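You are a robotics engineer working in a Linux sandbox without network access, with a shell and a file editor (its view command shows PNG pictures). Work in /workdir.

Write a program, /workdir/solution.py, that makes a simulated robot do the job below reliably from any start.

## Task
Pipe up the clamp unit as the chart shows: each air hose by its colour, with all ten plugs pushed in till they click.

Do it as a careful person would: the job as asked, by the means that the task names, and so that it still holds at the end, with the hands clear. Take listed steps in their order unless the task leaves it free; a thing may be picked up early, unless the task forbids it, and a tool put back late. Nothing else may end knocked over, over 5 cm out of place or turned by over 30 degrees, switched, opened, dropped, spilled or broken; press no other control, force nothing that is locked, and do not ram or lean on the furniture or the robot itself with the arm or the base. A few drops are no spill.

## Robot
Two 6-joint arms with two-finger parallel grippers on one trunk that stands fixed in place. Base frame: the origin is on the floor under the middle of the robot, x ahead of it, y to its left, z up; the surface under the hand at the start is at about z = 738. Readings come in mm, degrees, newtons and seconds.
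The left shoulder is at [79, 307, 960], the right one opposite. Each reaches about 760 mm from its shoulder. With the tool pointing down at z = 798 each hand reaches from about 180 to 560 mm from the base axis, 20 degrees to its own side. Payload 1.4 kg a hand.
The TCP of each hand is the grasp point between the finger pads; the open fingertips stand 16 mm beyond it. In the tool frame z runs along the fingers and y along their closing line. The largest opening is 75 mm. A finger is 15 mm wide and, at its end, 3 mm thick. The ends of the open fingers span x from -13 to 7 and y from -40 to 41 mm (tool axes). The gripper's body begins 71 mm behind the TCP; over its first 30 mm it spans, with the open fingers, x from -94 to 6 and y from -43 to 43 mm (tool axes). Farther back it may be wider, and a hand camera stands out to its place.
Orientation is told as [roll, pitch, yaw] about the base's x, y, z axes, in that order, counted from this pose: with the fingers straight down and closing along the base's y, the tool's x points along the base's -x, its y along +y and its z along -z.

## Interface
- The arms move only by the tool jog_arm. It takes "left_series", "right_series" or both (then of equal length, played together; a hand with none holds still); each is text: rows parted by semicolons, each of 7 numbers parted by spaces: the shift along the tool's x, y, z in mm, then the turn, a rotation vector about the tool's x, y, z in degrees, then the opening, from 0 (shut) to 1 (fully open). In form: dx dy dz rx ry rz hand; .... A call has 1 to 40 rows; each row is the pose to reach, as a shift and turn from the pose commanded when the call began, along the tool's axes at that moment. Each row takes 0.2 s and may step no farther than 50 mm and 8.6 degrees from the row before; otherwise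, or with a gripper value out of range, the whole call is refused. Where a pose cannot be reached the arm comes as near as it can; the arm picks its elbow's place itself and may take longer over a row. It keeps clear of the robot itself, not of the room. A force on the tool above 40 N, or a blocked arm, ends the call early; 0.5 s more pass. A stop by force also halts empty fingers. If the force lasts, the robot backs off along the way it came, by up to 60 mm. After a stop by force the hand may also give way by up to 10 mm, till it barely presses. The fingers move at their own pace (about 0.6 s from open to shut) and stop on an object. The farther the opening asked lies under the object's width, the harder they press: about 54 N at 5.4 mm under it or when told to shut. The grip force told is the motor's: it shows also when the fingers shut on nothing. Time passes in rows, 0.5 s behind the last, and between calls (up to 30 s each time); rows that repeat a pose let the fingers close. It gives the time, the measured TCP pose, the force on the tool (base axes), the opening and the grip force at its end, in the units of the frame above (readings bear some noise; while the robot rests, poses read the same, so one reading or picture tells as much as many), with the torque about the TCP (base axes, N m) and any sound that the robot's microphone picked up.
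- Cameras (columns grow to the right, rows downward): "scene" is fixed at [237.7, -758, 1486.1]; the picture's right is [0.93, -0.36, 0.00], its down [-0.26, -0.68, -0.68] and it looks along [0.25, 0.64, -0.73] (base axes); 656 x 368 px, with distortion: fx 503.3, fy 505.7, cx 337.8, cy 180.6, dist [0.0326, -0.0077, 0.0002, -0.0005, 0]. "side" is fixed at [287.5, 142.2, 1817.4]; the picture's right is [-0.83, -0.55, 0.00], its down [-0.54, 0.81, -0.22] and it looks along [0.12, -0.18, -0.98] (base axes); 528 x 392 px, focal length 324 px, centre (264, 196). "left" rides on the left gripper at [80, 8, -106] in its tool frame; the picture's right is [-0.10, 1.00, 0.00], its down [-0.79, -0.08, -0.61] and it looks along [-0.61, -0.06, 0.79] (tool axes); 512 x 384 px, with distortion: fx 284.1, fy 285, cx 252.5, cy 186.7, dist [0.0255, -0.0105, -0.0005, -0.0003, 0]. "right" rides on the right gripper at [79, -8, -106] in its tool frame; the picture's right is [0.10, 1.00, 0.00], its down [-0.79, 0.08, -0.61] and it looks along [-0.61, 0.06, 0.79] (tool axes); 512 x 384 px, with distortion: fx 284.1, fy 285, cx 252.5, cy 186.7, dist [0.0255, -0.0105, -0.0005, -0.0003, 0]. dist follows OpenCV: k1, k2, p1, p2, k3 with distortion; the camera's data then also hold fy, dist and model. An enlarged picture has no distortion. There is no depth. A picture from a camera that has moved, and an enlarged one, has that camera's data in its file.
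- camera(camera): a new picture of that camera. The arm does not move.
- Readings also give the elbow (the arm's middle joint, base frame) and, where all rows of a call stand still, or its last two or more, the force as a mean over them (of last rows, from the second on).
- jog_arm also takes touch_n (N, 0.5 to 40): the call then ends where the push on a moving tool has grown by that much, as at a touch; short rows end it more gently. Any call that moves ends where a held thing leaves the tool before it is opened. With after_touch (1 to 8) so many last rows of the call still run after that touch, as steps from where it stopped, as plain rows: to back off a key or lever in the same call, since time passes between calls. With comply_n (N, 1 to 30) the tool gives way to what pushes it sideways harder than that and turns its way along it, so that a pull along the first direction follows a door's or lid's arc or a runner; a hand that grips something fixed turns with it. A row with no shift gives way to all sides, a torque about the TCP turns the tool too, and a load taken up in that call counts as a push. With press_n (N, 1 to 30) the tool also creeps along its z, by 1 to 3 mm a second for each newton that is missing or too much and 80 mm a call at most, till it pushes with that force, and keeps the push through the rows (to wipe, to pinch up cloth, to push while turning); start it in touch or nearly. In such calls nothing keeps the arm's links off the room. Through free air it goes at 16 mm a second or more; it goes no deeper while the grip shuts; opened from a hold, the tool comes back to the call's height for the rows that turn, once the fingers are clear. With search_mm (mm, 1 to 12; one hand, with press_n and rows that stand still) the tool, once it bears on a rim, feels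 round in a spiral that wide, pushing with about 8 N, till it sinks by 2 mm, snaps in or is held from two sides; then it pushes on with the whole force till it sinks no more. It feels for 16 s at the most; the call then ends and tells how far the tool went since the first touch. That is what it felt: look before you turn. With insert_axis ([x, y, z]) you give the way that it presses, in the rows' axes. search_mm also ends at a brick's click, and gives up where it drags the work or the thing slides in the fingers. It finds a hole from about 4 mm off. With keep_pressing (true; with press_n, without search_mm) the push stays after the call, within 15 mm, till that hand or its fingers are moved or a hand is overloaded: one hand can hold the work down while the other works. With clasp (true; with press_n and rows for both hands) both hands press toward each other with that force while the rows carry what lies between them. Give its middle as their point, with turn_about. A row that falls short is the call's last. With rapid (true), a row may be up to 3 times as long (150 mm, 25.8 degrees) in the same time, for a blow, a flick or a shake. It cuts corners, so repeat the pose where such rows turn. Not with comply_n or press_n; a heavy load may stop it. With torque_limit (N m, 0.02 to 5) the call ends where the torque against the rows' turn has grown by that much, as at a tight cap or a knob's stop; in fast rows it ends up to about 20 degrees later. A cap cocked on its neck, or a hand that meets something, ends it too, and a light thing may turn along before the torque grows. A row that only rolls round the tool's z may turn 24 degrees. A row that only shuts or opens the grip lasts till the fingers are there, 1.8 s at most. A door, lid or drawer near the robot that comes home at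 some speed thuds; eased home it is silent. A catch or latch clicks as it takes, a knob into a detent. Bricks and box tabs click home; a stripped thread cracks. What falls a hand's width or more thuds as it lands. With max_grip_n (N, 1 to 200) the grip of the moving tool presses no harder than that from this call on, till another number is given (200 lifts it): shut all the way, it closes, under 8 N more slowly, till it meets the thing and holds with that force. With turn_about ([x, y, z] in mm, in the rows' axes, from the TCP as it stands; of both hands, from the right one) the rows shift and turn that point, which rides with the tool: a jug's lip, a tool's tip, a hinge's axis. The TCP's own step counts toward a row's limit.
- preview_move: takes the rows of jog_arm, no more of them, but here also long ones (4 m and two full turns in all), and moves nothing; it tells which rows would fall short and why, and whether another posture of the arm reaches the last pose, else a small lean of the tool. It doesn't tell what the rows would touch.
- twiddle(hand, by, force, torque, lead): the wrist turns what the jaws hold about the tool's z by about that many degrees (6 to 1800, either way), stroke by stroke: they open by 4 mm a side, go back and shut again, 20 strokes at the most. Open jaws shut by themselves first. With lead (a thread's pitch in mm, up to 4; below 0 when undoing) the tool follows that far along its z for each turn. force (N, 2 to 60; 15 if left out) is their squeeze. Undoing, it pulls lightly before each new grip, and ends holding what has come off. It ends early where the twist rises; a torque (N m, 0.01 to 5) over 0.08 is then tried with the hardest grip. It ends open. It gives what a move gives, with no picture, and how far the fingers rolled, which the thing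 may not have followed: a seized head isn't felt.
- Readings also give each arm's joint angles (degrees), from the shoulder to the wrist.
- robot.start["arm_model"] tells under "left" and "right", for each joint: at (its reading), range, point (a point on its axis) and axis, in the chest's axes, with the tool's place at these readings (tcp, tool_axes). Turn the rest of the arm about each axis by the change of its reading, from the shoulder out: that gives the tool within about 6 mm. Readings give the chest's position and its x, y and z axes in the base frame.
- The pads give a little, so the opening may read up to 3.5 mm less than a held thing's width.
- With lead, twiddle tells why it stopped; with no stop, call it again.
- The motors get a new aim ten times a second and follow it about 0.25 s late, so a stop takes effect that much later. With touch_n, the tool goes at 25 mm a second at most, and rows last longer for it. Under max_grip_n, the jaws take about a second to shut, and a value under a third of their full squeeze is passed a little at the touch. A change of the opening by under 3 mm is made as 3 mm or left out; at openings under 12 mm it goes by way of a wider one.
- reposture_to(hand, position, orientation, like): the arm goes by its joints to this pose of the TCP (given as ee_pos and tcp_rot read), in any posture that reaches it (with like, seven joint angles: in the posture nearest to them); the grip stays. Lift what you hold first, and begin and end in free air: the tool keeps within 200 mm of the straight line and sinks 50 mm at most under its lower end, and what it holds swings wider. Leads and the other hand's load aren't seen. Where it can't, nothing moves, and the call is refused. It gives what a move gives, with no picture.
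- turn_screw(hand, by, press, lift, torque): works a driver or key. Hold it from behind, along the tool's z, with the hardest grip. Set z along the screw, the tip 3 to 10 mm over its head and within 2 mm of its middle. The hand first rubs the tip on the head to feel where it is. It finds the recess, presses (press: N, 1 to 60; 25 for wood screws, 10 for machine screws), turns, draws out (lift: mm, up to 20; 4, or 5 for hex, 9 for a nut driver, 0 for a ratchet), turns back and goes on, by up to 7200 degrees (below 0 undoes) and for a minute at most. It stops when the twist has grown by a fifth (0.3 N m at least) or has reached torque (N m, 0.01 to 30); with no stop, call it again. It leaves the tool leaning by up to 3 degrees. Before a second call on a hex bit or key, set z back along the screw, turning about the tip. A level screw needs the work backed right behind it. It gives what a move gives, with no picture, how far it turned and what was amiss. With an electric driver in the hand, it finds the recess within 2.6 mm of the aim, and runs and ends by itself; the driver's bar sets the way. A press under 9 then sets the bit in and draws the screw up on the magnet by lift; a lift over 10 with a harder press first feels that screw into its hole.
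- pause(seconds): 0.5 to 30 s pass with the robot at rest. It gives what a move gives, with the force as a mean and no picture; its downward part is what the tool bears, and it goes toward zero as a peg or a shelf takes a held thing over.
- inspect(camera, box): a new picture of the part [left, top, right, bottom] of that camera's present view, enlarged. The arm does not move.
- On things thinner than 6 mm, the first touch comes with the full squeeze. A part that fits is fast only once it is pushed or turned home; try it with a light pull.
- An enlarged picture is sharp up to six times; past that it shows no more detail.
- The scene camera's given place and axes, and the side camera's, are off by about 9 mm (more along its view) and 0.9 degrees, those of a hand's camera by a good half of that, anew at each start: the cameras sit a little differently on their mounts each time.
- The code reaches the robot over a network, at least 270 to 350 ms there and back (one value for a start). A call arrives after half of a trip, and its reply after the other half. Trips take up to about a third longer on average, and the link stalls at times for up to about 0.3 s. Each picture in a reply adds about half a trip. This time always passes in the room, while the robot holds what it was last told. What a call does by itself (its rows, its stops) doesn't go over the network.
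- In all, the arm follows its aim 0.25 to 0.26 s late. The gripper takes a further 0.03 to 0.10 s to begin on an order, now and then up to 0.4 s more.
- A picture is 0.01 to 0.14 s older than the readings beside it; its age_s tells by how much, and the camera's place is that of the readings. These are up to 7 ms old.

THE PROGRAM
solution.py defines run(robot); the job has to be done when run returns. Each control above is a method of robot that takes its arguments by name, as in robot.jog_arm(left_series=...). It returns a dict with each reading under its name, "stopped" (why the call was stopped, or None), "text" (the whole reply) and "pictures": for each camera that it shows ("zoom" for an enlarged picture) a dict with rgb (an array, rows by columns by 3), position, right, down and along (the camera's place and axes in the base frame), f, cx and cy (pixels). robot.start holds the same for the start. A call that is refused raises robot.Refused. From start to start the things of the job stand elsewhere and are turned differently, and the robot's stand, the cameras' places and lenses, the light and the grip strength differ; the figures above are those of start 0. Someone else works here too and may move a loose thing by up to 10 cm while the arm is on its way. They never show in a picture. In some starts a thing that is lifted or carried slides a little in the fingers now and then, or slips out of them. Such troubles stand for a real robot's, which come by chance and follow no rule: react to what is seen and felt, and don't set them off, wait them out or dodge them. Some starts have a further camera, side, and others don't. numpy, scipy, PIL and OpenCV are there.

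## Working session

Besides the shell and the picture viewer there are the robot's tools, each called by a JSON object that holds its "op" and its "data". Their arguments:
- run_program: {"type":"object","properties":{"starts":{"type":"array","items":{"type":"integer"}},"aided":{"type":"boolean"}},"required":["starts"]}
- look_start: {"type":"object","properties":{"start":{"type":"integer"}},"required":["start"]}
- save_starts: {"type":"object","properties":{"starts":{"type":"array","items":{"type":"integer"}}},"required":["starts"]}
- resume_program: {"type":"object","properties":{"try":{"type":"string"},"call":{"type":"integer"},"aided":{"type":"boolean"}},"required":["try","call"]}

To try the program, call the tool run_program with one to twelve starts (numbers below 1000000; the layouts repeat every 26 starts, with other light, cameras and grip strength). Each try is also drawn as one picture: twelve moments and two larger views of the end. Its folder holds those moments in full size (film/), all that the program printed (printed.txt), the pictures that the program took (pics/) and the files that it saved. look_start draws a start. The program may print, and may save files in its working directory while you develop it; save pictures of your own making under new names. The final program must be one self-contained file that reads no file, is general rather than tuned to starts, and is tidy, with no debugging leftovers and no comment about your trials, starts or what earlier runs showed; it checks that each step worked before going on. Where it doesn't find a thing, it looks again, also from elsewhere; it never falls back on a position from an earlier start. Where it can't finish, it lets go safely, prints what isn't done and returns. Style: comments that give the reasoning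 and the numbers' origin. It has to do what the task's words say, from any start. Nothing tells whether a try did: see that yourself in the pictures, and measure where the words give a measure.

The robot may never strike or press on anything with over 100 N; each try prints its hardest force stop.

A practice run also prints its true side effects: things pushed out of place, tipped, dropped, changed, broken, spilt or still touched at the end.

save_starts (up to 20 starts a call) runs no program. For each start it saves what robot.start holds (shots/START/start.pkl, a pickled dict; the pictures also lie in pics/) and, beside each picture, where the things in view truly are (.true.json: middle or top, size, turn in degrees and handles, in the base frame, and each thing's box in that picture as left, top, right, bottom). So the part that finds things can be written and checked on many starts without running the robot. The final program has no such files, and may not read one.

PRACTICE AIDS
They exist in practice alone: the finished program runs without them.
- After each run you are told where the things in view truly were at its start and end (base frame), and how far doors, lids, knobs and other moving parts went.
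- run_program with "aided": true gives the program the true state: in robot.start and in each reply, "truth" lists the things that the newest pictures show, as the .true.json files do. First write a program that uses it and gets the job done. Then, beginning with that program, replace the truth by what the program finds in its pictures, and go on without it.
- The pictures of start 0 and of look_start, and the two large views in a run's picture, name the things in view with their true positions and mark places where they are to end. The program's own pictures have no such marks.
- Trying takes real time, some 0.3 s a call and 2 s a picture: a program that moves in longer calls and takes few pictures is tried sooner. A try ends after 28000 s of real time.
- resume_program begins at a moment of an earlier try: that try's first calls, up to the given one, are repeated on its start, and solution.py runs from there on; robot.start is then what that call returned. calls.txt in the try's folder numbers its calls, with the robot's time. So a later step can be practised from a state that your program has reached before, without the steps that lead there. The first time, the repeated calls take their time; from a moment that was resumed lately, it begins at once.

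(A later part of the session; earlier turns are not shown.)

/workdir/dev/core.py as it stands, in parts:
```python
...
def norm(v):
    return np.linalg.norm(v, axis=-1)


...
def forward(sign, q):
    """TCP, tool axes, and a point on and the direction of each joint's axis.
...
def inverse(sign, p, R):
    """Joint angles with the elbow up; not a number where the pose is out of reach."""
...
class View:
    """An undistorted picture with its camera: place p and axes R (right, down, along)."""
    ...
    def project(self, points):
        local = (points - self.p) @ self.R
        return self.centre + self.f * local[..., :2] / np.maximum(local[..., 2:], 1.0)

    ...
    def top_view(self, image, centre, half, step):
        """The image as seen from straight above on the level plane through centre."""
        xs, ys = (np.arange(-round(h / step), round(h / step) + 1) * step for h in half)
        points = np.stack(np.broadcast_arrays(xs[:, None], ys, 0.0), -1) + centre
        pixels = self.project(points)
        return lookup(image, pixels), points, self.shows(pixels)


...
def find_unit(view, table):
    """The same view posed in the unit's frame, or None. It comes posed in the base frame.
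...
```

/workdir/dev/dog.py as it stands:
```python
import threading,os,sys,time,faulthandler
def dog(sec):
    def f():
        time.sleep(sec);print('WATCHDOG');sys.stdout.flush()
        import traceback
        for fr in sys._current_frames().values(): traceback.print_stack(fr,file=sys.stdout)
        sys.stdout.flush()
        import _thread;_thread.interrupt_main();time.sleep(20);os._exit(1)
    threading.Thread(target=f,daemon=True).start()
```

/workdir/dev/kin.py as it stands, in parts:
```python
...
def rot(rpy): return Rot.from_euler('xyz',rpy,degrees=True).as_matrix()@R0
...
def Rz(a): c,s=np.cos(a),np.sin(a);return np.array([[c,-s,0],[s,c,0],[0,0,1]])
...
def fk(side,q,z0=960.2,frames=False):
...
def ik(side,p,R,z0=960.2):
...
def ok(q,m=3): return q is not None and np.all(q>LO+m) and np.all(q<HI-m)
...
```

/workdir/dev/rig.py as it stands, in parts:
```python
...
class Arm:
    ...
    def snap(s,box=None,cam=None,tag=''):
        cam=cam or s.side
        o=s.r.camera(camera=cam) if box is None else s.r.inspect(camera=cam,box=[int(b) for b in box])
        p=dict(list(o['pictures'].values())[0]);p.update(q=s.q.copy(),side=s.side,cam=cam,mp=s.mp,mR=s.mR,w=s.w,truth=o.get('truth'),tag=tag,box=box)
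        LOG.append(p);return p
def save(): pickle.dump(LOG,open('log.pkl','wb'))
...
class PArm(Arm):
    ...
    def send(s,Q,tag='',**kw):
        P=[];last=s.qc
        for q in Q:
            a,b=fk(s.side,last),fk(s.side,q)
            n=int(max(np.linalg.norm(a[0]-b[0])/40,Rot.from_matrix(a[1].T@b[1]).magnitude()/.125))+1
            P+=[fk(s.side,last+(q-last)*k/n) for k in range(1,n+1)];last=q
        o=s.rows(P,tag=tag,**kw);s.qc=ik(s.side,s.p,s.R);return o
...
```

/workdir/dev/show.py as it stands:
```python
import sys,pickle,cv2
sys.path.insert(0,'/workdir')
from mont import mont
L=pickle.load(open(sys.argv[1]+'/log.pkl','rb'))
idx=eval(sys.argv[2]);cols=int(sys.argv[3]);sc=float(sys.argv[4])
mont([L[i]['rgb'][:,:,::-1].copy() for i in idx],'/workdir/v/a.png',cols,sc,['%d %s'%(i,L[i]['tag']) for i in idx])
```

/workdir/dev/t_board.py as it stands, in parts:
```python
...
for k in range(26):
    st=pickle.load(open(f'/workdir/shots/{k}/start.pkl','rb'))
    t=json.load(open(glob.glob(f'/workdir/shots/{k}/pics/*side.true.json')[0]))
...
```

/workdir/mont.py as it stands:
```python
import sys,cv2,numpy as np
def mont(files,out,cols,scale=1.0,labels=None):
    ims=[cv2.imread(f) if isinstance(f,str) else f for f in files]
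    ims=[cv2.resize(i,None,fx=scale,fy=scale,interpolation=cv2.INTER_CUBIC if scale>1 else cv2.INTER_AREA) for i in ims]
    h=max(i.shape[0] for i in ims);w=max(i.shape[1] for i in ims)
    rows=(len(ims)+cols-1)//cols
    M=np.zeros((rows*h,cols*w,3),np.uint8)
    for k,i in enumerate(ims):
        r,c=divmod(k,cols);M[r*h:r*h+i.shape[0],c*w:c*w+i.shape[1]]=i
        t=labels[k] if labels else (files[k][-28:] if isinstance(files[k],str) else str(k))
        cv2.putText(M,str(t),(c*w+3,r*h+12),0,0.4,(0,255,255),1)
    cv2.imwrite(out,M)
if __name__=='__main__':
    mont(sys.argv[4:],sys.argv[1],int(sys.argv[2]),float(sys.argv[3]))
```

{"op": "run_program", "data": {"starts": [0], "aided": true}}

```text
start 0: the program ran to its end; ended at 234 s after 527 calls; force stops 0; side effects: none; picture: runs/014_start0/film.png
truly, at the start (base frame, mm): black air hose middle [561.0, -183.0, 742.0]; black hose plug middle [564.0, -17.0, 746.0], turned -11.0 degrees; black hose plug middle [557.0, -349.0, 746.0], turned -14.0 degrees; blue air hose middle [587.0, -89.0, 742.0]; blue hose plug middle [581.0, 77.0, 746.0], turned -7.0 degrees; blue hose plug middle [592.0, -255.0, 746.0], turned -8.0 degrees; red air hose middle [614.0, -315.0, 742.0]; red hose plug middle [622.0, -149.0, 746.0], turned -13.0 degrees; red hose plug middle [604.0, -481.0, 746.0], turned -14.0 degrees; yellow air hose middle [654.0, -103.0, 742.0]; yellow hose plug middle [649.0, 63.0, 746.0], turned -4.0 degrees; yellow hose plug middle [658.0, -269.0, 746.0], turned -7.0 degrees; green air hose middle [697.0, -121.0, 742.0]; green hose plug middle [689.0, 45.0, 746.0], turned -7.0 degrees; green hose plug middle [705.0, -287.0, 746.0], turned -11.0 degrees; bronze element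 middle [523.0, 357.0, 759.0], turned -93.0 degrees
truly, at the end (base frame, mm): black air hose middle [561.0, -183.0, 742.0]; black hose plug middle [564.0, -17.0, 746.0], turned -11.0 degrees; black hose plug middle [557.0, -349.0, 746.0], turned -14.0 degrees; blue air hose middle [587.0, -89.0, 742.0]; blue hose plug middle [581.0, 77.0, 746.0], turned -7.0 degrees; blue hose plug middle [592.0, -255.0, 746.0], turned -8.0 degrees; red air hose middle [614.0, -315.0, 742.0]; red hose plug middle [622.0, -149.0, 746.0], turned -13.0 degrees; red hose plug middle [604.0, -481.0, 746.0], turned -14.0 degrees; yellow air hose middle [654.0, -103.0, 742.0]; yellow hose plug middle [649.0, 63.0, 746.0], turned -4.0 degrees; yellow hose plug middle [658.0, -269.0, 746.0], turned -7.0 degrees; green air hose middle [697.0, -121.0, 742.0]; green hose plug middle [689.0, 45.0, 746.0], turned -7.0 degrees; green hose plug middle [705.0, -287.0, 746.0], turned -11.0 degrees; bronze element middle [523.0, 357.0, 759.0], turned -93.0 degrees
sync 0.9 [-0. -0.  0.  0.  0. -0.] 
sync 2.0 [-0. -0.  0. -0.  0. -0.] 
 3.9 cmd [ 450. -330.  900.] err [-7.8  5.1  0.8] dq [ 0.4 -1.   1.6  0.4 -0.2  1.3] F [-7.7  0.8 -2.1] w 75.0 0.0 
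sh 9.0 cmd [ 450. -330.  900.] err [-3.1  1.1 -3.7] dq [ 0.1  0.2  0.7 -0.1 -0.   0.1] F [ 1.1 -0.4 -1.5] w 75.0 0.0 
 13.5 cmd [ 450. -330.  900.] err [-2.9 -3.  -6.8] dq [-0.5  1.6 -0.8  0.7 -0.   2.4] F [6.9 0.  0.7] w 75.0 0.1 
sh 18.6 cmd [ 450. -330.  900.] err [-2.4 -0.1 -3.9] dq [-0.1  0.4  0.3  0.1 -0.1 -0.1] F [ 1.1 -0.2  0.7] w 75.0 0.1 
 23.6 cmd [ 450. -330.  900.] err [-2.4 -1.9 -7.4] dq [ 0.3  1.  -0.9  2.2  0.8 -2.2] F [ 4.3  0.5 -0.7] w 75.0 0.1 
sh 28.7 cmd [ 450. -330.  900.] err [-1.2  1.  -2.2] dq [0.2 0.1 0.1 0.1 0.2 0.3] F [0.8 0.5 0.2] w 75.0 0.0 
 33.8 cmd [ 450. -330.  900.] err [-1.7  5.4  3.2] dq [ 0.4 -1.4  1.4 -1.1 -0.8 -1.2] F [-7.1  2.  -0.9] w 75.0 0.0 
sh 38.9 cmd [ 450. -330.  900.] err [-0.8 -0.1 -2.1] dq [ 0.   0.1  0.3 -0.2  0.1 -0.1] F [-0.6  0.1 -1.1] w 75.0 0.1 
 48.5 cmd [ 400. -200.  850.] err [-2.5 -3.6 -5.1] dq [-0.3  1.5 -1.   1.6  0.8  2.1] F [ 4.6  1.3 -0.9] w 75.0 0.0
```

```bash
cd /workdir && python3 dev/show.py runs/014_start0 "list(range(16))" 4 0.9; python3 - <<'E'
import pickle,re,collections
D=pickle.load(open('runs/014_start0/prev.pkl','rb'))
print(len(D));print(D[0][1])
c=collections.Counter(re.sub(r'-?[\d.]+','#',o['text'])[:330] for q,o in D)
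for k,v in c.most_common(7):print(v,repr(k))
E
```

```text
500
{'stopped': None, 'text': "right hand would fall short: row 4 (row 4: the arm would meet the robot's body; short by 59.0 mm and 8.0 degrees; no clear posture reaches the last pose from here)", 'right hand would fall short': "row 4 (row 4: the arm would meet the robot's body; short by 59.0 mm and 8.0 degrees; no clear posture reaches the last pose from here)", 'truth': [{'name': 'black air hose', 'centre': [561.0, -183.0, 742.0], 'corners': [[558.0, -323.0, 746.0], [558.0, -323.0, 746.0], [563.0, -43.0, 746.0], [563.0, -43.0, 746.0]], 'top_z': 746.0}, {'name': 'black hose plug', 'centre': [564.0, -17.0, 746.0], 'size': [16.0, 18.0, 40.0], 'yaw': -11.0, 'tilt': 90, 'foot_top_z': [738.0, 753.0]}, {'name': 'black hose plug', 'centre': [557.0, -349.0, 746.0], 'size': [16.0, 18.0, 40.0], 'yaw': -14.0, 'tilt': 90, 'foot_top_z': [738.0, 753.0]}, {'name': 'blue air hose', 'centre': [587.0, -89.0, 742.0], 'corners': [[591.0, -229.0, 746.0], [591.0, -229.0, 746.0], [582.0, 51.0, 746.0], [582.0, 51.0, 746.0]], 'top_z': 746.0}, {'name': 'blue hose plug', 'centre': [581.0, 77.0, 746.0], 'size': [16.0, 18.0, 40.0], 'yaw': -7.0, 'tilt': 90, 'foot_top_z': [738.0, 753.0]}, {'name': 'blue hose plug', 'centre': [592.0, -255.0, 746.0], 'size': [16.0, 18.0, 40.0], 'yaw': -8.0, 'tilt': 90, 'foot_top_z': [738.0, 753.0]}, {'name': 'red air hose', 'centre': [614.0, -315.0, 742.0], 'corners': [[606.0, -455.0, 746.0], [606.0, -455.0, 746.0], [621.0, -175.0, 746.0], [621.0, -175.0, 746.0]], 'top_z': 746.0}, {'name': 'red hose plug', 'centre': [622.0, -149.0, 746.0], 'size': [16.0, 18.0, 40.0], 'yaw': -13.0, 'tilt': 90, 'foot_top_z': [738.0, 753.0]}, {'name': 'red hose plug', 'centre': [604.0, -481.0, 746.0], 'size': [16.0, 18.0, 40.0],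 'yaw': -14.0, 'tilt': 90, 'foot_top_z': [738.0, 753.0]}, {'name': 'yellow air hose', 'centre': [654.0, -103.0, 742.0], 'corners': [[658.0, -243.0, 746.0], [658.0, -243.0, 746.0], [649.0, 37.0, 746.0], [649.0, 37.0, 746.0]], 'top_z': 746.0}, {'name': 'yellow hose plug', 'centre': [649.0, 63.0, 746.0], 'size': [16.0, 18.0, 40.0], 'yaw': -4.0, 'tilt': 90, 'foot_top_z': [738.0, 753.0]}, {'name': 'yellow hose plug', 'centre': [658.0, -269.0, 746.0], 'size': [16.0, 18.0, 40.0], 'yaw': -7.0, 'tilt': 90, 'foot_top_z': [738.0, 753.0]}, {'name': 'green air hose', 'centre': [697.0, -121.0, 742.0], 'corners': [[704.0, -261.0, 746.0], [704.0, -261.0, 746.0], [690.0, 19.0, 746.0], [690.0, 19.0, 746.0]], 'top_z': 746.0}, {'name': 'green hose plug', 'centre': [689.0, 45.0, 746.0], 'size': [16.0, 18.0, 40.0], 'yaw': -7.0, 'tilt': 90, 'foot_top_z': [738.0, 753.0]}, {'name': 'green hose plug', 'centre': [705.0, -287.0, 746.0], 'size': [16.0, 18.0, 40.0], 'yaw': -11.0, 'tilt': 90, 'foot_top_z': [738.0, 753.0]}, {'name': 'bronze element', 'centre': [523.0, 357.0, 759.0], 'size': [30.0, 29.0, 42.0], 'yaw': -93.0, 'tilt': 0, 'foot_top_z': [738.0, 780.0]}], 'pictures': {}}
255 'every row is in reach'
103 "right hand would fall short: row # (row #: the arm would meet the robot's body; short by # mm and # degrees; no clear posture reaches the last pose from here; it does with the tool turned by [#, #, #] degrees about the base axes)"
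93 "right hand would fall short: row # (row #: the arm would meet the robot's body; short by # mm and # degrees; no clear posture reaches the last pose from here)"
22 "right hand would fall short: row #, # (row #: the arm would meet the robot's body; short by # mm and # degrees; no clear posture reaches the last pose from here)"
22 "right hand would fall short: row #, # (row #: the arm would meet the robot's body; short by # mm and # degrees; no clear posture reaches the last pose from here; it does with the tool turned by [#, #, #] degrees about the base axes)"
4 "right hand would fall short: row # (row #: the arm would meet the robot's body; short by # mm and # degrees; another posture of the arm reaches the last pose)"
1 "right hand would fall short: row #, # (row #: the arm would meet the robot's body; short by # mm and # degrees; another posture of the arm reaches the last pose)"
```

View /workdir/v/a.png

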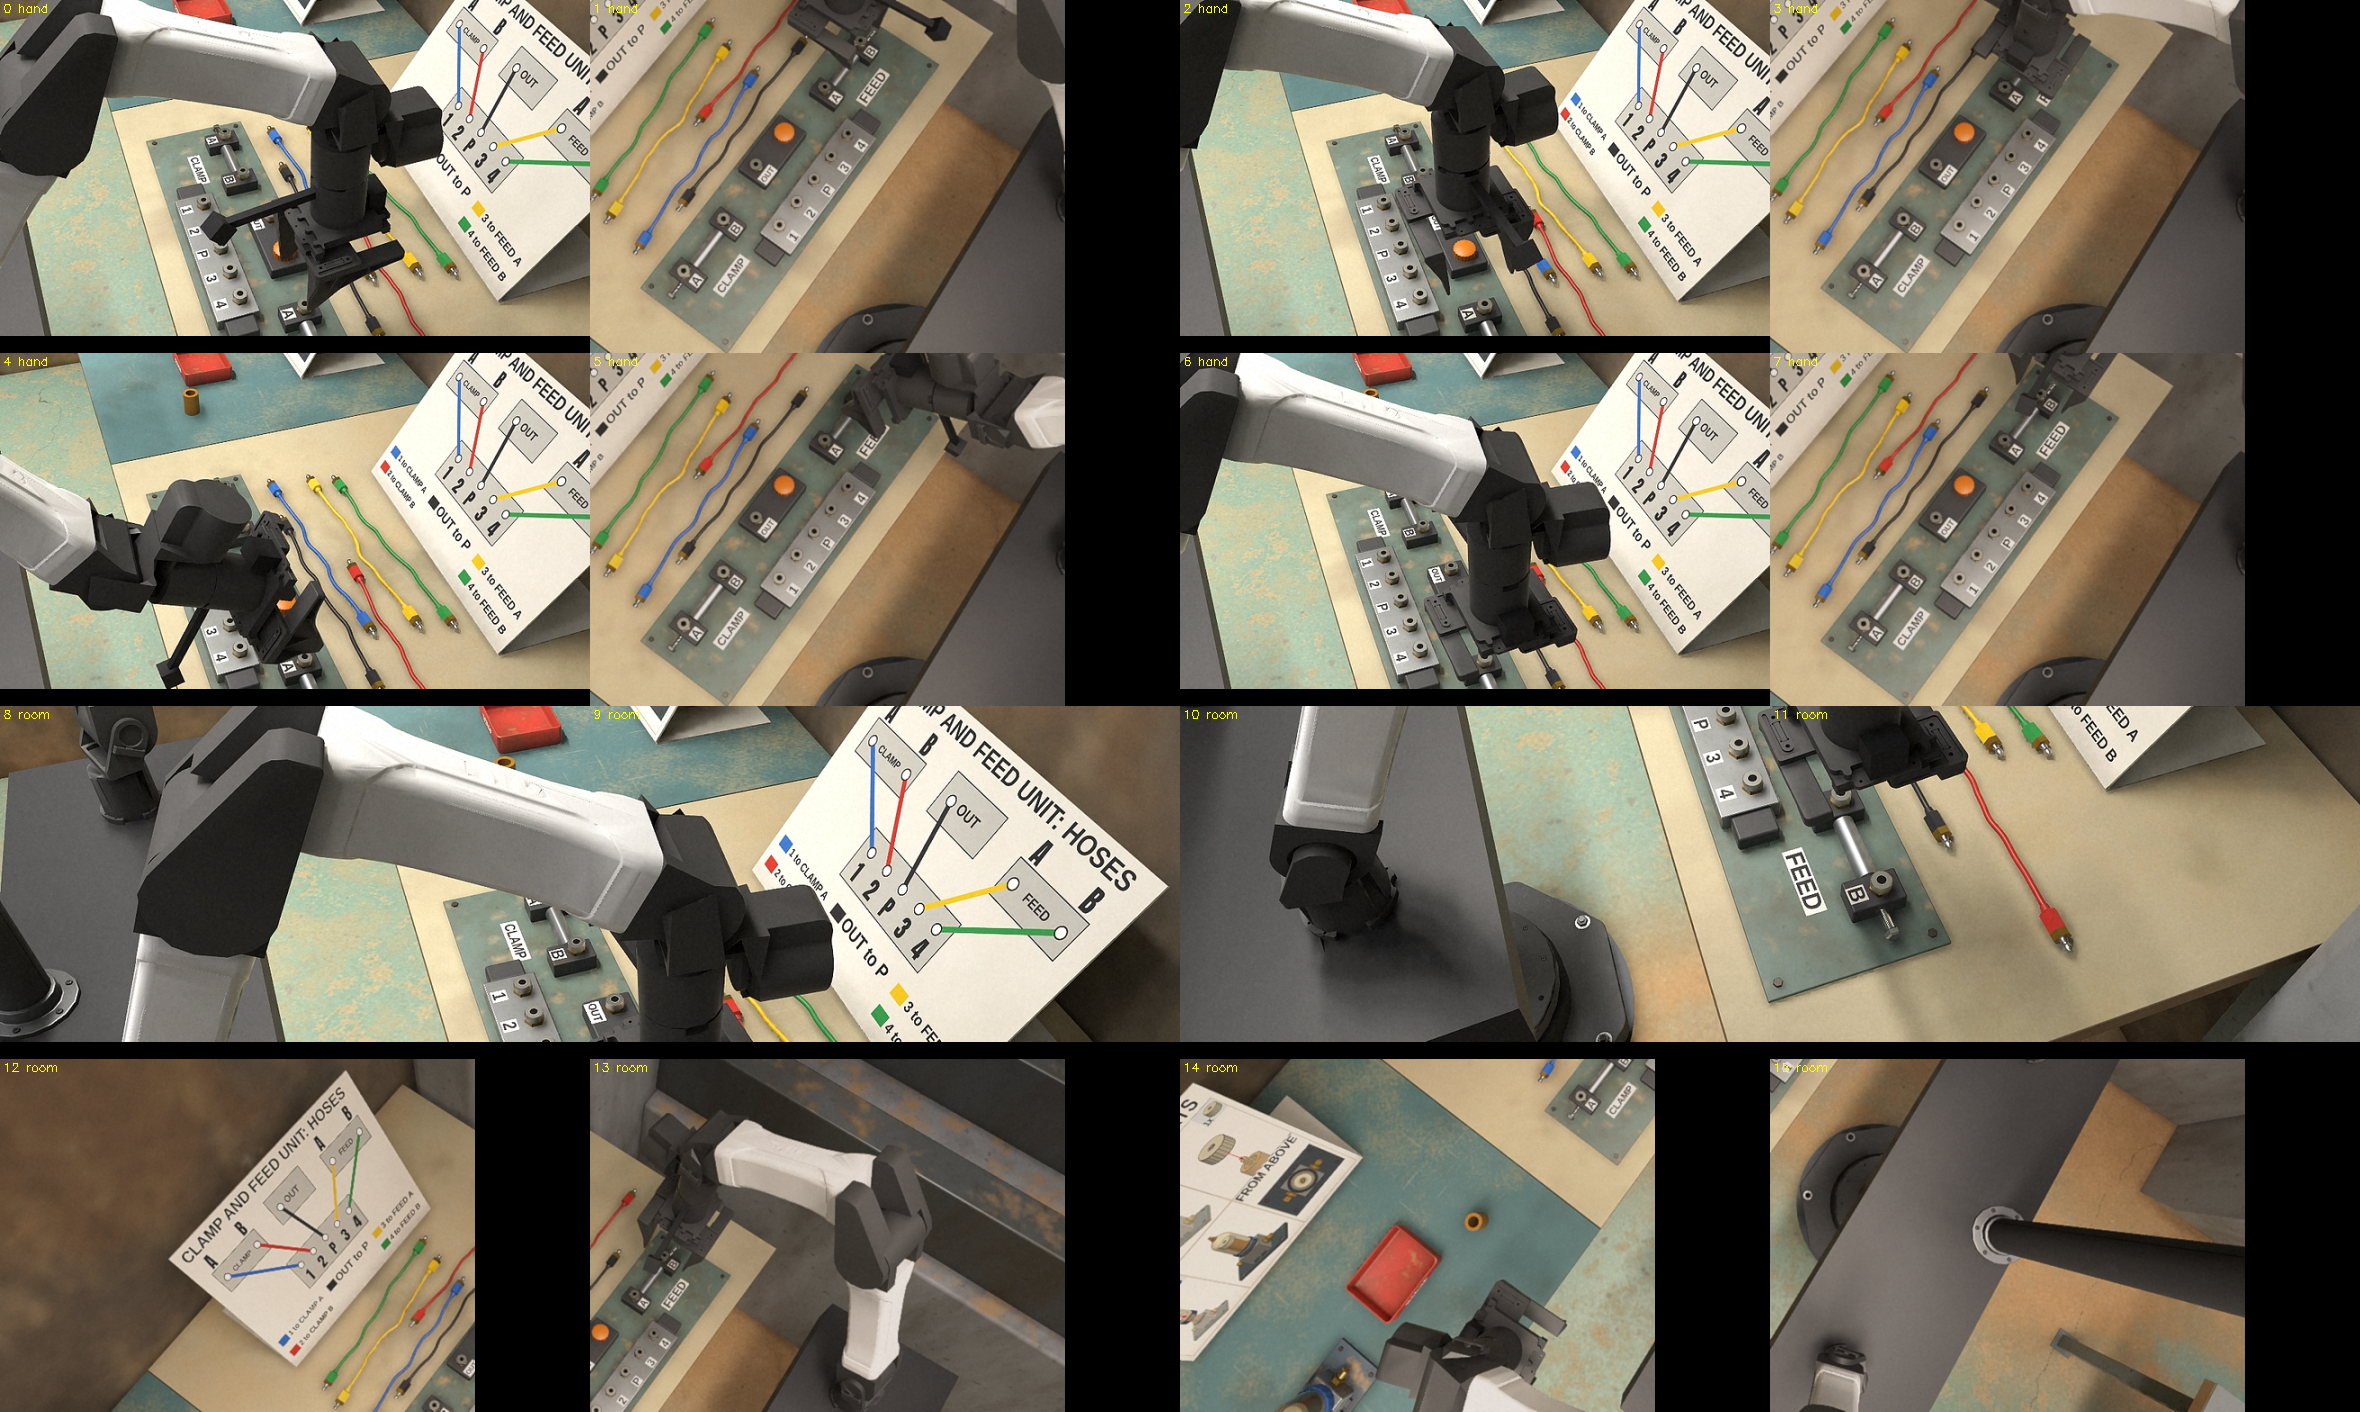

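```bash
cd /workdir/dev && cat > t_self.py <<'E'
from core import *
import pickle
from scipy.optimize import minimize
np.set_printoptions(precision=0,suppress=True,linewidth=200)
D=pickle.load(open('/workdir/runs/014_start0/prev.pkl','rb'))
Q=np.array([q for q,o in D]);bad=np.array(['short' in o['text'] for q,o in D])
p,R,P,A=forward(1,Q)
pts={'cam':p+R@np.array([79,-8,-106.]),'wrist':P[:,3],'knuckle':P[:,4],'motor5':P[:,4]-65*A[:,4],'m6':P[:,4]+50*R[:,:,2],'fore':(P[:,2]+P[:,3])/2,'tcp':p}
for sx in(-79,-9):
  for sy in(-28,28):pts['b%d%d'%(sx,sy)]=p+R@np.array([sx,sy,-86.])
X=np.stack(list(pts.values()),1)
def dist(x):
    lo=np.array([-300,-x[1],x[2]]);hi=np.array([x[0],x[1],x[3]]);d=np.maximum(lo-X,X-hi)
    return norm(np.maximum(d,0))+np.minimum(d.max(-1),0)-np.r_[x[4:11],[x[11]]*4]
def loss(x,T):return np.logaddexp(0,np.where(bad,1,-1)*dist(x).min(1)/T).sum()+1e-4*((x-x0)**2).sum()
for z in (830,500):
    x0=np.array([140,400,z,893,30,50,50,50,50,50,20,30.]);x=x0
    for T in(10,4,2):x=minimize(loss,x,args=(T,),method='Powell').x
    d=dist(x);e=(d.min(1)<0)!=bad
    print(x,loss(x,2),e.sum(),np.bincount(d.argmin(1)[bad]))
    for i in np.nonzero(e)[0][:12]:print('  ',bad[i],d[i].min().round(),d[i].argmin(),Q[i],X[i,0],X[i,1],X[i,2])
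E
python3 t_self.py
```

```text
[142. 420. 808. 826.  49.  83.  56.  84.  50.  50.  75.  55.] 126.32015965604387 30 [90 11 12  7  1  0 62  4 27 12 19]
   False -3.0 7 [-25.  46. 167. -66. 141.  51.] [ 203. -356.  706.] [ 174. -354.  905.] [ 210. -371.  842.]
   False -0.0 10 [-70.  14. 148.  23.  29. -95.] [ 129. -509.  793.] [ 135. -504. 1004.] [ 133. -499.  930.]
   True 9.0 0 [-65.  25. 152. -34.  95.   6.] [ 140. -469.  776.] [ 147. -484.  957.] [ 166. -525.  898.]
   True 1.0 6 [ 23.  -7. 154.  31.  87. -65.] [ 222. -353.  907.] [ 217. -234. 1048.] [ 218. -233.  974.]
   False -15.0 7 [-56.  32. 152.  -1. 104. 103.] [ 264. -420.  773.] [ 172. -468.  936.] [ 170. -465.  862.]
   True 52.0 7 [-53.  49. 126.  21. 130. 113.] [ 273. -502.  698.] [ 240. -542.  897.] [ 229. -526.  826.]
   False -8.0 7 [-25.  27. 151.   7. 100. 114.] [ 321. -309.  795.] [ 250. -389.  952.] [ 245. -387.  878.]
   False -4.0 9 [-32.  31. 166. -40. 108.  35.] [ 174. -322.  754.] [ 182. -375.  935.] [ 208. -391.  868.]
   False -0.0 0 [-39.  15. 146.  13.  93.  25.] [ 182. -345.  854.] [ 233. -442. 1001.] [ 238. -446.  927.]
   True 1.0 0 [ 76.  78.  38.  27. 126.  37.] [176. 231. 772.] [191. 208. 964.] [202. 252. 905.]
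   False -7.0 0 [-42.  -1. 158.  11.  63. -65.] [ 129. -461.  836.] [ 184. -409. 1021.] [ 195. -420.  948.]
   True 3.0 10 [ 50.  37. 147. -51.  48. -31.] [247. -96. 737.] [ 202. -129.  924.] [237. -88. 874.]
[140. 424. 500. 842.  37.  73.  56.  50.  50.  50.  74.  47.] 240.2772943769707 43 [113   9   4   0   0   0  79   2  22   5  11]
   False -7.0 9 [-25.  46. 167. -66. 141.  51.] [ 203. -356.  706.] [ 174. -354.  905.] [ 210. -371.  842.]
   False -1.0 10 [-70.  14. 148.  23.  29. -95.] [ 129. -509.  793.] [ 135. -504. 1004.] [ 133. -499.  930.]
   True 8.0 0 [-65.  25. 152. -34.  95.   6.] [ 140. -469.  776.] [ 147. -484.  957.] [ 166. -525.  898.]
   False -14.0 0 [ 52.  42. 136. -18. 100.  26.] [ 163. -114.  741.] [225. -91. 914.] [242. -71. 845.]
   True 3.0 6 [ 23.  -7. 154.  31.  87. -65.] [ 222. -353.  907.] [ 217. -234. 1048.] [ 218. -233.  974.]
   False -23.0 6 [-56.  32. 152.  -1. 104. 103.] [ 264. -420.  773.] [ 172. -468.  936.] [ 170. -465.  862.]
   True 53.0 9 [-53.  49. 126.  21. 130. 113.] [ 273. -502.  698.] [ 240. -542.  897.] [ 229. -526.  826.]
   True 10.0 8 [ 60.  39. 116.  19.  84. -47.] [ 278. -103.  817.] [234.  -3. 967.] [237.   3. 894.]
   False -3.0 0 [-32.  31. 166. -40. 108.  35.] [ 174. -322.  754.] [ 182. -375.  935.] [ 208. -391.  868.]
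   True 6.0 0 [ 39.  26. 149.  11. 106. 110.] [183. -77. 790.] [ 230. -163.  958.] [ 224. -168.  884.]
   True 7.0 0 [  0.  23. 154. -13.  98.  26.] [ 184. -262.  796.] [ 255. -299.  962.] [ 276. -299.  891.]
   False -0.0 10 [ -31.   53.  151.   -6.   36. -112.] [ 200. -404.  666.] [ 218. -395.  872.] [ 199. -383.  801.]
```

```bash
cd /workdir/dev && cat > t_self2.py <<'E'
exec(open('t_self.py').read().split('def dist')[0])
import re
pts['f1']=p+R@np.array([-3,40,16.]);pts['f2']=p+R@np.array([-3,-40,16.])
sh=np.array([float(re.search(r'short by ([\d.]+)',o['text']).group(1)) if b else 0 for (q,o),b in zip(D,bad)])
I=[]
for n in ('cam','tcp','wrist','knuckle'):
  for ax,z0 in((2,1100),(1,350)):
    im=np.full((480,400,3),255,np.uint8);s=1 if ax==2 else .5
    for x in range(50,400,50):cv2.line(im,(x,0),(x,480),(220,)*3);cv2.putText(im,str(x),(x-10,475),0,.35,(0,0,0))
    for z in range(-600,1100,100):v=int((z0-z)*s);cv2.line(im,(0,v),(400,v),(220,)*3);cv2.putText(im,str(z),(0,v),0,.35,(0,0,0))
    for x,b,d in zip(pts[n],bad,sh):
        if ax==1 or abs(x[1])<400:cv2.circle(im,(int(x[0]),int((z0-x[ax])*s)),2,((0,0,255) if d>15 else (255,0,255)) if b else (0,160,0),-1)
    cv2.putText(im,n,(150,12),0,.5,(0,0,0));I.append(im)
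cv2.imwrite('/workdir/v/a.png',np.vstack([np.hstack(I[::2]),np.hstack(I[1::2])]))
E
python3 t_self2.py
```

```text
(no output)
```

View /workdir/v/a.png

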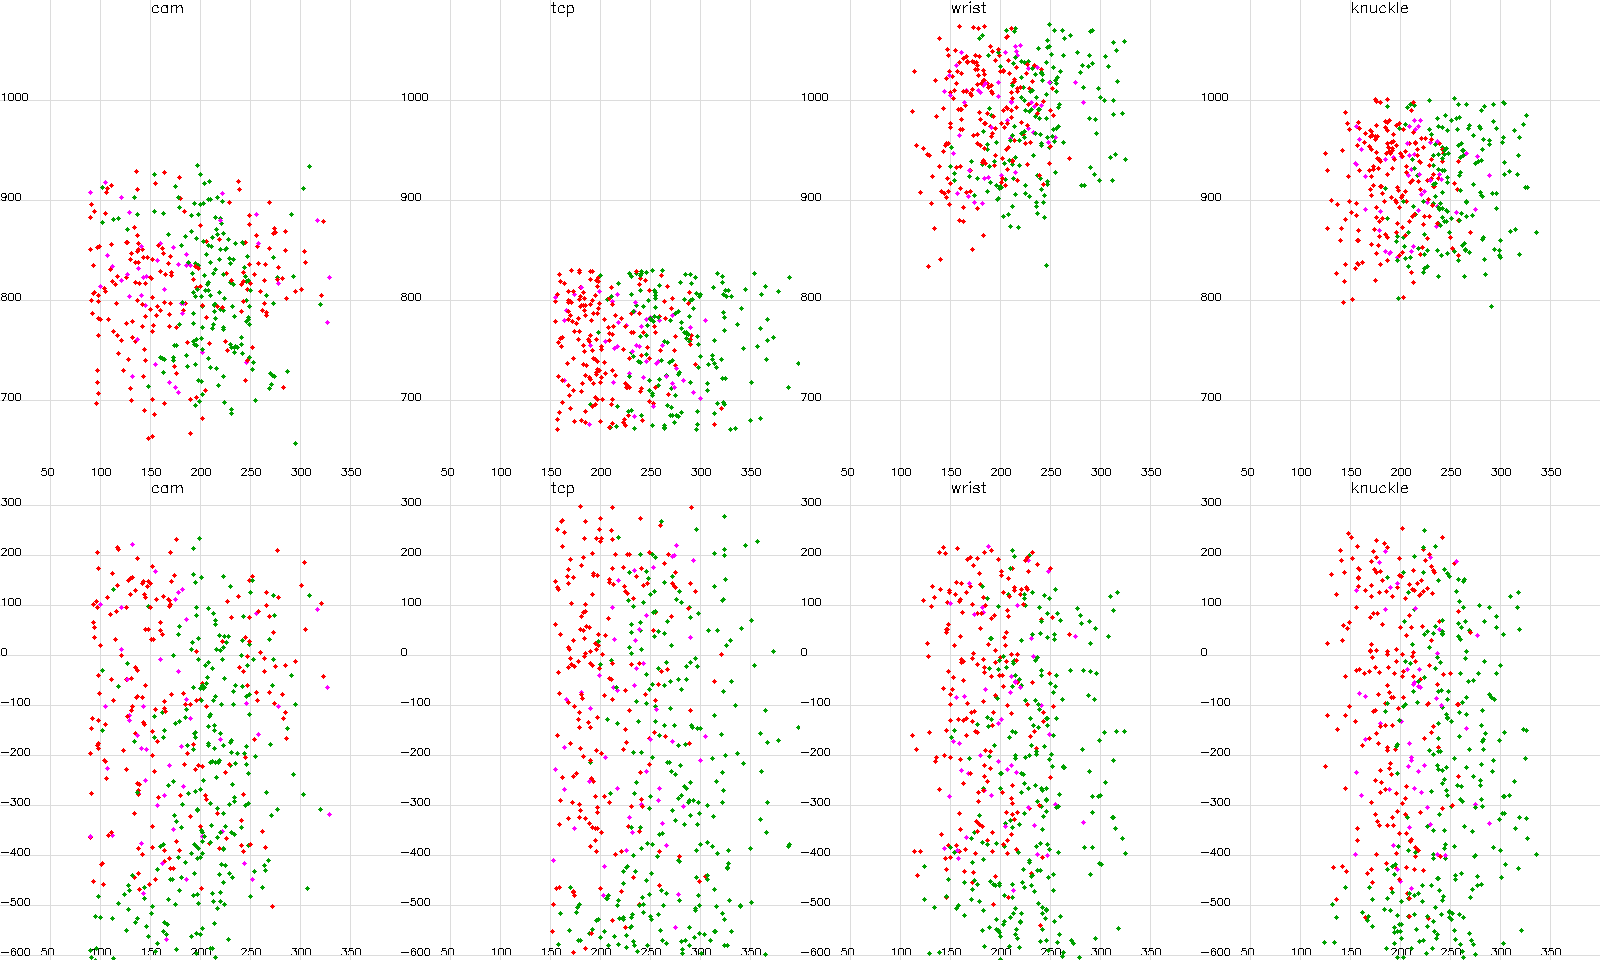

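```bash
cd /workdir && cat > solution.py <<'E'
import sys;sys.path.insert(0,'/workdir/dev')
from rig import *
from dog import dog
def run(robot):
    dog(900)
    a=PArm(robot,'right',[1.72,-.09,.62,-3.62,.78,-.64]);b=PArm(robot,'left',[0]*6)
    a.g=.35;b.g=0
    q=ik('left',[400,130,960],Rz(-np.pi/2)@rot([0,-70,0]));b.send([q])
    for r in ([0,0,0],[0,0,90]):
        a.send([ik('right',[400,-130,880],rot(r))]);b.snap([100,0,412,234],tag='hand')['other']=a.q.copy()
    b.send([np.array([-50,0,100,60,90,0.])])
    q0=ik('right',[420,-200,850],rot([0,-20,20]));a.send([q0]);q0=a.qc
    rng=np.random.default_rng(0);D=[]
    for i in range(40000):
        R=Rz(rng.uniform(-3.1,3.1))@rot([0,-rng.uniform(-20,70),0]);p=np.array([300,rng.uniform(-480,200),rng.uniform(650,900)])
        q=ik('right',p,R)
        if not ok(q,2):continue
        F=fk('right',q,frames=True)[2];cam=p+R@[79,-8,-106]
        p[0]+=265-min(cam[0]+40,F[3][0][0],F[4][0][0],p[0]+20,(p+R@[-80,0,-86])[0]-20)
        q=ik('right',p,R)
        if not ok(q,2) or not ok(ik('right',p-[100,0,0],R),1):continue
        P=[fk('right',q0+(q-q0)*k/4) for k in range(1,5)]+[(p-[4*k,0,0],R) for k in range(1,37)]
        rows=';'.join(' '.join('%.3f'%x for x in [*(a.R.T@(p-a.p)),*Rot.from_matrix(a.R.T@R).as_rotvec(degrees=True),.35]) for p,R in P)
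        D.append((P,robot.preview_move(right_series=rows)['text']))
        if len(D)>=700:break
    pickle.dump(D,open('prev.pkl','wb'));save()
E
```

```text
(no output)
```

{"op": "run_program", "data": {"starts": [0], "aided": true}}

```text
start 0: the program ran to its end; ended at 280 s after 707 calls; force stops 0; side effects: none; picture: runs/015_start0/film.png
truly, at the start (base frame, mm): black air hose middle [561.0, -183.0, 742.0]; black hose plug middle [564.0, -17.0, 746.0], turned -11.0 degrees; black hose plug middle [557.0, -349.0, 746.0], turned -14.0 degrees; blue air hose middle [587.0, -89.0, 742.0]; blue hose plug middle [581.0, 77.0, 746.0], turned -7.0 degrees; blue hose plug middle [592.0, -255.0, 746.0], turned -8.0 degrees; red air hose middle [614.0, -315.0, 742.0]; red hose plug middle [622.0, -149.0, 746.0], turned -13.0 degrees; red hose plug middle [604.0, -481.0, 746.0], turned -14.0 degrees; yellow air hose middle [654.0, -103.0, 742.0]; yellow hose plug middle [649.0, 63.0, 746.0], turned -4.0 degrees; yellow hose plug middle [658.0, -269.0, 746.0], turned -7.0 degrees; green air hose middle [697.0, -121.0, 742.0]; green hose plug middle [689.0, 45.0, 746.0], turned -7.0 degrees; green hose plug middle [705.0, -287.0, 746.0], turned -11.0 degrees; bronze element middle [523.0, 357.0, 759.0], turned -93.0 degrees
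truly, at the end (base frame, mm): black air hose middle [561.0, -183.0, 742.0]; black hose plug middle [564.0, -17.0, 746.0], turned -11.0 degrees; black hose plug middle [557.0, -349.0, 746.0], turned -14.0 degrees; blue air hose middle [587.0, -89.0, 742.0]; blue hose plug middle [581.0, 77.0, 746.0], turned -7.0 degrees; blue hose plug middle [592.0, -255.0, 746.0], turned -8.0 degrees; red air hose middle [614.0, -315.0, 742.0]; red hose plug middle [622.0, -149.0, 746.0], turned -13.0 degrees; red hose plug middle [604.0, -481.0, 746.0], turned -14.0 degrees; yellow air hose middle [654.0, -103.0, 742.0]; yellow hose plug middle [649.0, 63.0, 746.0], turned -4.0 degrees; yellow hose plug middle [658.0, -269.0, 746.0], turned -7.0 degrees; green air hose middle [697.0, -121.0, 742.0]; green hose plug middle [689.0, 45.0, 746.0], turned -7.0 degrees; green hose plug middle [705.0, -287.0, 746.0], turned -11.0 degrees; bronze element middle [523.0, 357.0, 759.0], turned -93.0 degrees
 3.9 cmd [400. 130. 960.] err [0.6 4.1 2.9] dq [-0.1 -1.3  0.  -0.3  2.2  2.8] F [0.4 0.2 3.4] w 0.0 38.4 
 5.9 cmd [ 400. -130.  880.] err [-7.1 -3.5 -0.8] dq [-0.1 -0.4  1.1  0.6 -0.5 -1.8] F [-6.  -2.3 -2.3] w 26.0 0.0 
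 10.0 cmd [ 400. -130.  880.] err [-2.7 -1.3 -7.8] dq [-0.3  1.7 -0.8  0.7 -0.5  2.3] F [6.4 3.  1.1] w 26.0 0.1 
 15.6 cmd [260.9 539.4 999.9] err [  5.5  -1.5 -11.1] dq [ 0.6  1.4  0.8 -1.2 -1.2 -1.7] F [ 0.2  0.2 -3.1] w 0.0 38.8 
 18.6 cmd [ 420. -200.  850.] err [-0.9 -2.9 -6.4] dq [ 0.2  1.9 -1.5  1.8  0.8 -2.1] F [ 4.7  2.1 -0.3] w 26.0 0.1
```

```bash
cd /workdir && python3 dev/show.py runs/015_start0 "[0,1]" 2 1.3; python3 - <<'E'
import pickle,re,collections
D=pickle.load(open('runs/015_start0/prev.pkl','rb'))
print(len(D));print(D[0][1]);print(D[1][1])
c=collections.Counter(re.sub(r'(#, )+','',re.sub(r'-?[\d.]+','#',o))[:100] for q,o in D)
for k,v in c.most_common(9):print(v,repr(k))
E
```

```text
700
right hand would fall short: row 31, 32, 33, 34, 35, 36, 37, 38, 39, 40 (row 31: the arm would meet the robot's body; short by 3.0 mm and 0.0 degrees; no clear posture reaches the last pose from here; it does with the tool turned by [-23.0, 20.0, 0.0] degrees about the base axes)
right hand would fall short: row 27, 28, 29, 30, 31, 32, 33, 34, 35, 36, 37, 38, 39, 40 (row 27: the arm would meet the robot's body; short by 5.0 mm and 0.0 degrees; no clear posture reaches the last pose from here)
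608 "right hand would fall short: row # (row #: the arm would meet the robot's body; short by # mm and # "
87 'every row is in reach'
5 'right hand would fall short: row # (row #: joint # at its end (# is at the shoulder); short by # mm '
```

View /workdir/v/a.png

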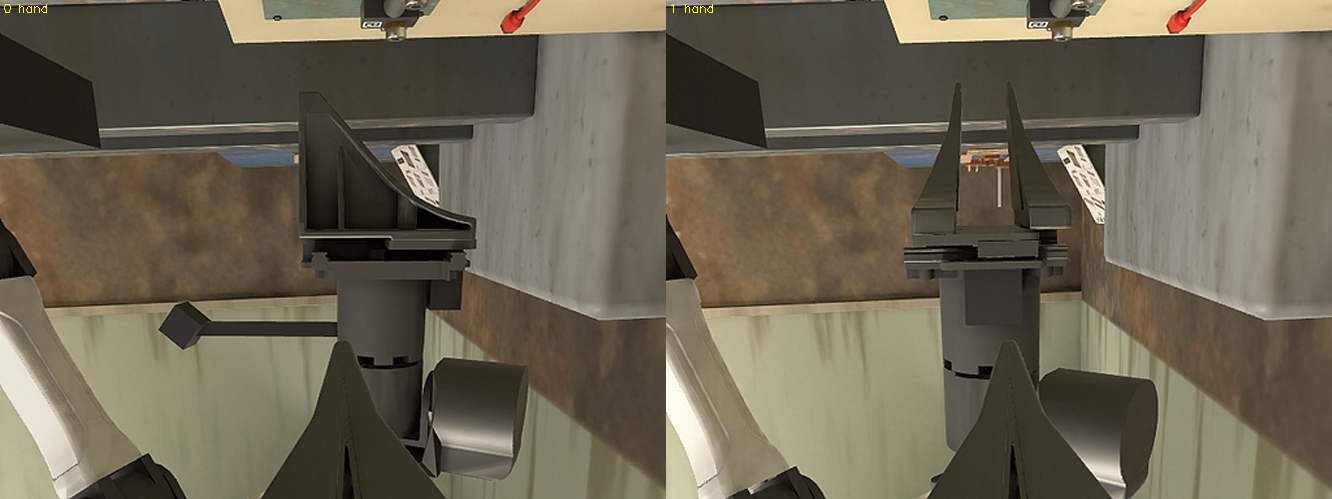

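```bash
cd /workdir/dev && cat > t_self.py <<'E'
from core import *
import pickle,re
np.set_printoptions(precision=0,suppress=True,linewidth=200)
D=pickle.load(open('/workdir/runs/015_start0/prev.pkl','rb'))
Q=[]
for P,t in D:
    m=re.search(r"\(row (\d+): the arm would meet the robot's body; short by ([\d.]+)",t)
    if m and int(m[1])>5:p,R=P[int(m[1])-1];Q.append(inverse(1,p+[float(m[2]),0,0],R))
    elif m:print('early',inverse(1,*P[3]),t[-150:][:0],m[1],m[2])
Q=np.array(Q);Q=Q[np.isfinite(Q).all(1)]
p,R,P,A=forward(1,Q)
T=lambda *v:p+R@np.array(v,float)
pts=[('cam',T(85,-8,-116)),('wrist',P[:,3]),('knuckle',P[:,4]),('motor5',P[:,4]-60*A[:,4]),('fore',(P[:,2]+P[:,3])/2)]
for s in(1,-1):pts+=[('tip',T(-3,16*s,16)),('fb',T(6,40*s,-58)),('fc',T(-94,40*s,-58)),('b1',T(6,43*s,-92)),('b2',T(-94,43*s,-92))]
names=list(dict(pts));ix=[names.index(n) for n,_ in pts]
X=np.stack([x for _,x in pts],1)
def dist(x):
    lo=np.array([-300,-x[1],x[2]]);hi=np.array([x[0],x[1],x[3]]);d=np.maximum(lo-X,X-hi)
    return norm(np.maximum(d,0))+np.minimum(d.max(-1),0)-x[4:][ix]
x0=np.array([140,400,830,893,35,55,50,55,50,20,20,20,20,20.])
s=least_squares(lambda x:np.r_[dist(x).min(1),(x-x0)*.05],x0,loss='soft_l1',f_scale=3)
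d=dist(s.x);print(len(Q),s.x[:4],dict(zip(names,s.x[4:].round().tolist())),np.percentile(d.min(1),[1,5,25,50,75,95,99]),np.bincount(np.array(ix)[d.argmin(1)]))
for i in np.argsort(-abs(d.min(1)))[:25]:print(d[i].min().round(),pts[d[i].argmin()][0],Q[i],'cam',X[i,0],'wr',X[i,1],'kn',X[i,2],'tcp',p[i])
E
python3 t_self.py
```

```text
608 [146. 427. 799. 852.] {'cam': 36.0, 'wrist': 64.0, 'knuckle': 50.0, 'motor5': 56.0, 'fore': 50.0, 'tip': 28.0, 'fb': 18.0, 'fc': 17.0, 'b1': 11.0, 'b2': 14.0} [-12.  -7.  -2.  -0.   2.  11.  41.] [199  51  63   1   0 117  78  63  11  25]
72.0 tip [-25. -23. 143.  39.  92.   6.] cam [ 136. -332.  971.] wr [ 203. -368. 1133.] kn [ 227. -379. 1064.] tcp [ 243. -389.  893.]
50.0 cam [-37. -25. 151.  29.  88.  -4.] cam [ 116. -362.  937.] wr [ 174. -387. 1105.] kn [ 200. -406. 1038.] tcp [ 227. -424.  869.]
49.0 tip [-19. -22. 148.  38.  98.  26.] cam [ 143. -285.  951.] wr [ 205. -351. 1109.] kn [ 224. -358. 1038.] tcp [ 229. -363.  866.]
48.0 cam [  0.  -3. 146.  35.  91.  15.] cam [ 140. -274.  936.] wr [ 261. -300. 1066.] kn [ 264. -300.  992.] tcp [ 229. -290.  824.]
47.0 cam [ 39. -24. 151.  27.  91.   2.] cam [ 126. -250.  934.] wr [ 171. -209. 1102.] kn [ 197. -188. 1036.] tcp [ 224. -168.  867.]
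43.0 cam [ -9.  -5. 147.  32.  90.   5.] cam [ 139. -310.  931.] wr [ 254. -329. 1067.] kn [ 261. -330.  994.] tcp [ 235. -324.  824.]
42.0 tip [-26. -37. 150.  39. 108.  30.] cam [ 143. -296.  951.] wr [ 159. -349. 1129.] kn [ 189. -364. 1063.] tcp [ 214. -410.  899.]
38.0 cam [ -6.   5. 145.  34.  90.  -2.] cam [ 136. -321.  926.] wr [ 275. -323. 1039.] kn [ 269. -322.  965.] tcp [ 211. -318.  803.]
37.0 tip [ 17. -20. 149.  42.  95.  28.] cam [ 104. -236.  955.] wr [ 210. -254. 1101.] kn [ 222. -251. 1027.] tcp [ 208. -248.  856.]
37.0 cam [-10.  -9. 149.  29.  91.   8.] cam [ 137. -304.  925.] wr [ 239. -332. 1069.] kn [ 252. -334.  996.] tcp [ 238. -329.  825.]
32.0 tip [ -8. -19. 152.  39.  94.  29.] cam [ 124. -258.  944.] wr [ 214. -321. 1088.] kn [ 224. -322. 1015.] tcp [ 211. -312.  844.]
28.0 cam [-14. -33. 161.  32.  82. -22.] cam [  89. -356.  915.] wr [ 163. -326. 1079.] kn [ 187. -332. 1010.] tcp [ 208. -329.  839.]
24.0 cam [-12. -24. 156.  22.  95.  11.] cam [ 133. -303.  912.] wr [ 191. -327. 1080.] kn [ 222. -334. 1014.] tcp [ 253. -348.  845.]
-18.0 tip [ 59. -16. 144.  58.  92. -18.] cam [ 125. -285. 1000.] wr [ 152. -149. 1113.] kn [ 149. -154. 1039.] tcp [ 135. -211.  878.]
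18.0 tip [ 72.  50.  69.  57.  75. -72.] cam [303.  89. 909.] wr [ 207.  142. 1066.] kn [208. 147. 992.] tcp [207. 148. 820.]
18.0 tip [-42.  -9. 144.  37.  90.  -1.] cam [ 117. -364.  949.] wr [ 204. -432. 1090.] kn [ 212. -439. 1016.] tcp [ 197. -425.  846.]
-17.0 tip [  6. -24. 149.  62.  96. -39.] cam [ 109. -387. 1007.] wr [ 208. -284. 1109.] kn [ 198. -285. 1035.] tcp [ 149. -335.  879.]
-16.0 cam [ 67.  34. 110.  28.  97.  41.] cam [104. -17. 871.] wr [ 202.   31. 1018.] kn [206.  41. 945.] tcp [196.  36. 773.]
-16.0 cam [ 51.  23. 137.  21.  90.   8.] cam [ 138. -189.  871.] wr [227. -96. 996.] kn [227. -96. 922.] tcp [ 195. -126.  755.]
16.0 cam [-11. -46. 163.  20. 104.  14.] cam [ 130. -302.  903.] wr [ 133. -314. 1084.] kn [ 183. -324. 1030.] tcp [ 257. -367.  881.]
-15.0 cam [65. 44. 99. 39. 87. 53.] cam [101.  24. 872.] wr [229.  61. 988.] kn [228.  59. 914.] tcp [175.  47. 751.]
-15.0 cam [ 14. -13. 163.  21. 107.  60.] cam [ 125. -193.  873.] wr [ 190. -269. 1035.] kn [ 202. -266.  962.] tcp [ 210. -275.  791.]
15.0 cam [ 70.   5. 134.  19. 109.  39.] cam [ 78. -90. 902.] wr [ 145.  -67. 1076.] kn [ 154.  -41. 1007.] tcp [190. -23. 840.]
15.0 tip [ 74.  43.  79.  58.  90. -47.] cam [254.  14. 952.] wr [ 181.  122. 1076.] kn [ 181.  121. 1002.] tcp [204.  83. 836.]
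14.0 tip [  8.  10. 145.  37.  86.  16.] cam [ 129. -259.  930.] wr [ 281. -271. 1023.] kn [ 266. -273.  951.] tcp [ 188. -260.  798.]
```

```bash
cd /workdir/dev && cat > util.py <<'E'
from core import *
import pickle,sys,json,glob,time
sys.path.insert(0,'/workdir')
from mont import mont
np.set_printoptions(precision=1,suppress=True,linewidth=200)
def asview(c):
    K=np.array([[c['f'],0,c['cx']-.5],[0,c.get('fy',c['f']),c['cy']-.5],[0,0,1]]);K2=K.copy();K2[1,1]=c['f']
    rgb=cv2.undistort(c['rgb'],K,np.array(c['dist'],float),None,K2) if 'dist' in c else c['rgb']
    return View(rgb,c['f'],K[:2,2],np.array(c['position'],float),np.c_[c['right'],c['down'],c['along']])
def bgr(v):return v.rgb[:,:,::-1].copy()
def line(im,v,a,b,col=(0,255,255),s=1):
    P=np.linspace(a,b,20);P=P[((P-v.p)@v.R[:,2])>30]
    if len(P)>1:cv2.polylines(im,[np.round(((v.project(P)+.5)*s-.5)*8).astype(np.int32)],False,col,1,cv2.LINE_AA,3)
def box(im,v,lo,hi,col=(0,255,255),s=1):
    C=np.array(list(itertools.product(*zip(lo,hi))),float)
    for a,b in itertools.combinations(C,2):
        if (a!=b).sum()==1:line(im,v,a,b,col,s)
E
cat > t_top.py <<'E'
from util import *
L=pickle.load(open('/workdir/runs/014_start0/log.pkl','rb'))
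v=find_unit(asview(L[7]),738)
im,_,_=v.top_view(bgr(v),np.array([40,0,25.1]),(110,320),.5);im=im[::-1,::-1].copy()
for x in range(-60,150,20):r=int((150-x)*2);cv2.line(im,(0,r),(1300,r),(0,255,255) if x==0 else (0,130,130));cv2.putText(im,str(x),(0,r),0,.4,(0,0,255))
for y in range(-300,301,20):c=int((320-y)*2);cv2.line(im,(c,0),(c,500),(0,255,255) if y%100==0 else (0,130,130));cv2.putText(im,str(y),(c-12,12),0,.35,(0,0,255))
cv2.imwrite('/workdir/v/a.png',im)
I=[];V=[]
for k,n in((1,'scene'),(19,'scene'),(2,'scene'),(19,'side'),(8,'side'),(10,'side')):
    st=pickle.load(open(f'/workdir/shots/{k}/start.pkl','rb'));v=find_unit(asview(st['pictures'][n]),738);im=bgr(v);V.append(v)
    for x in range(-100,601,100):line(im,v,[x,-800,0],[x,800,0],(0,255,255) if x==0 else (0,150,0))
    for y in range(-800,801,100):line(im,v,[-100,y,0],[600,y,0],(0,255,255) if y%500==0 else (0,150,0))
    I.append(im)
pickle.dump(V,open('V.pkl','wb'))
mont(I,'/workdir/v/b.png',3,1,list('012345'))
E
python3 t_top.py
```

```text
(no output)
```

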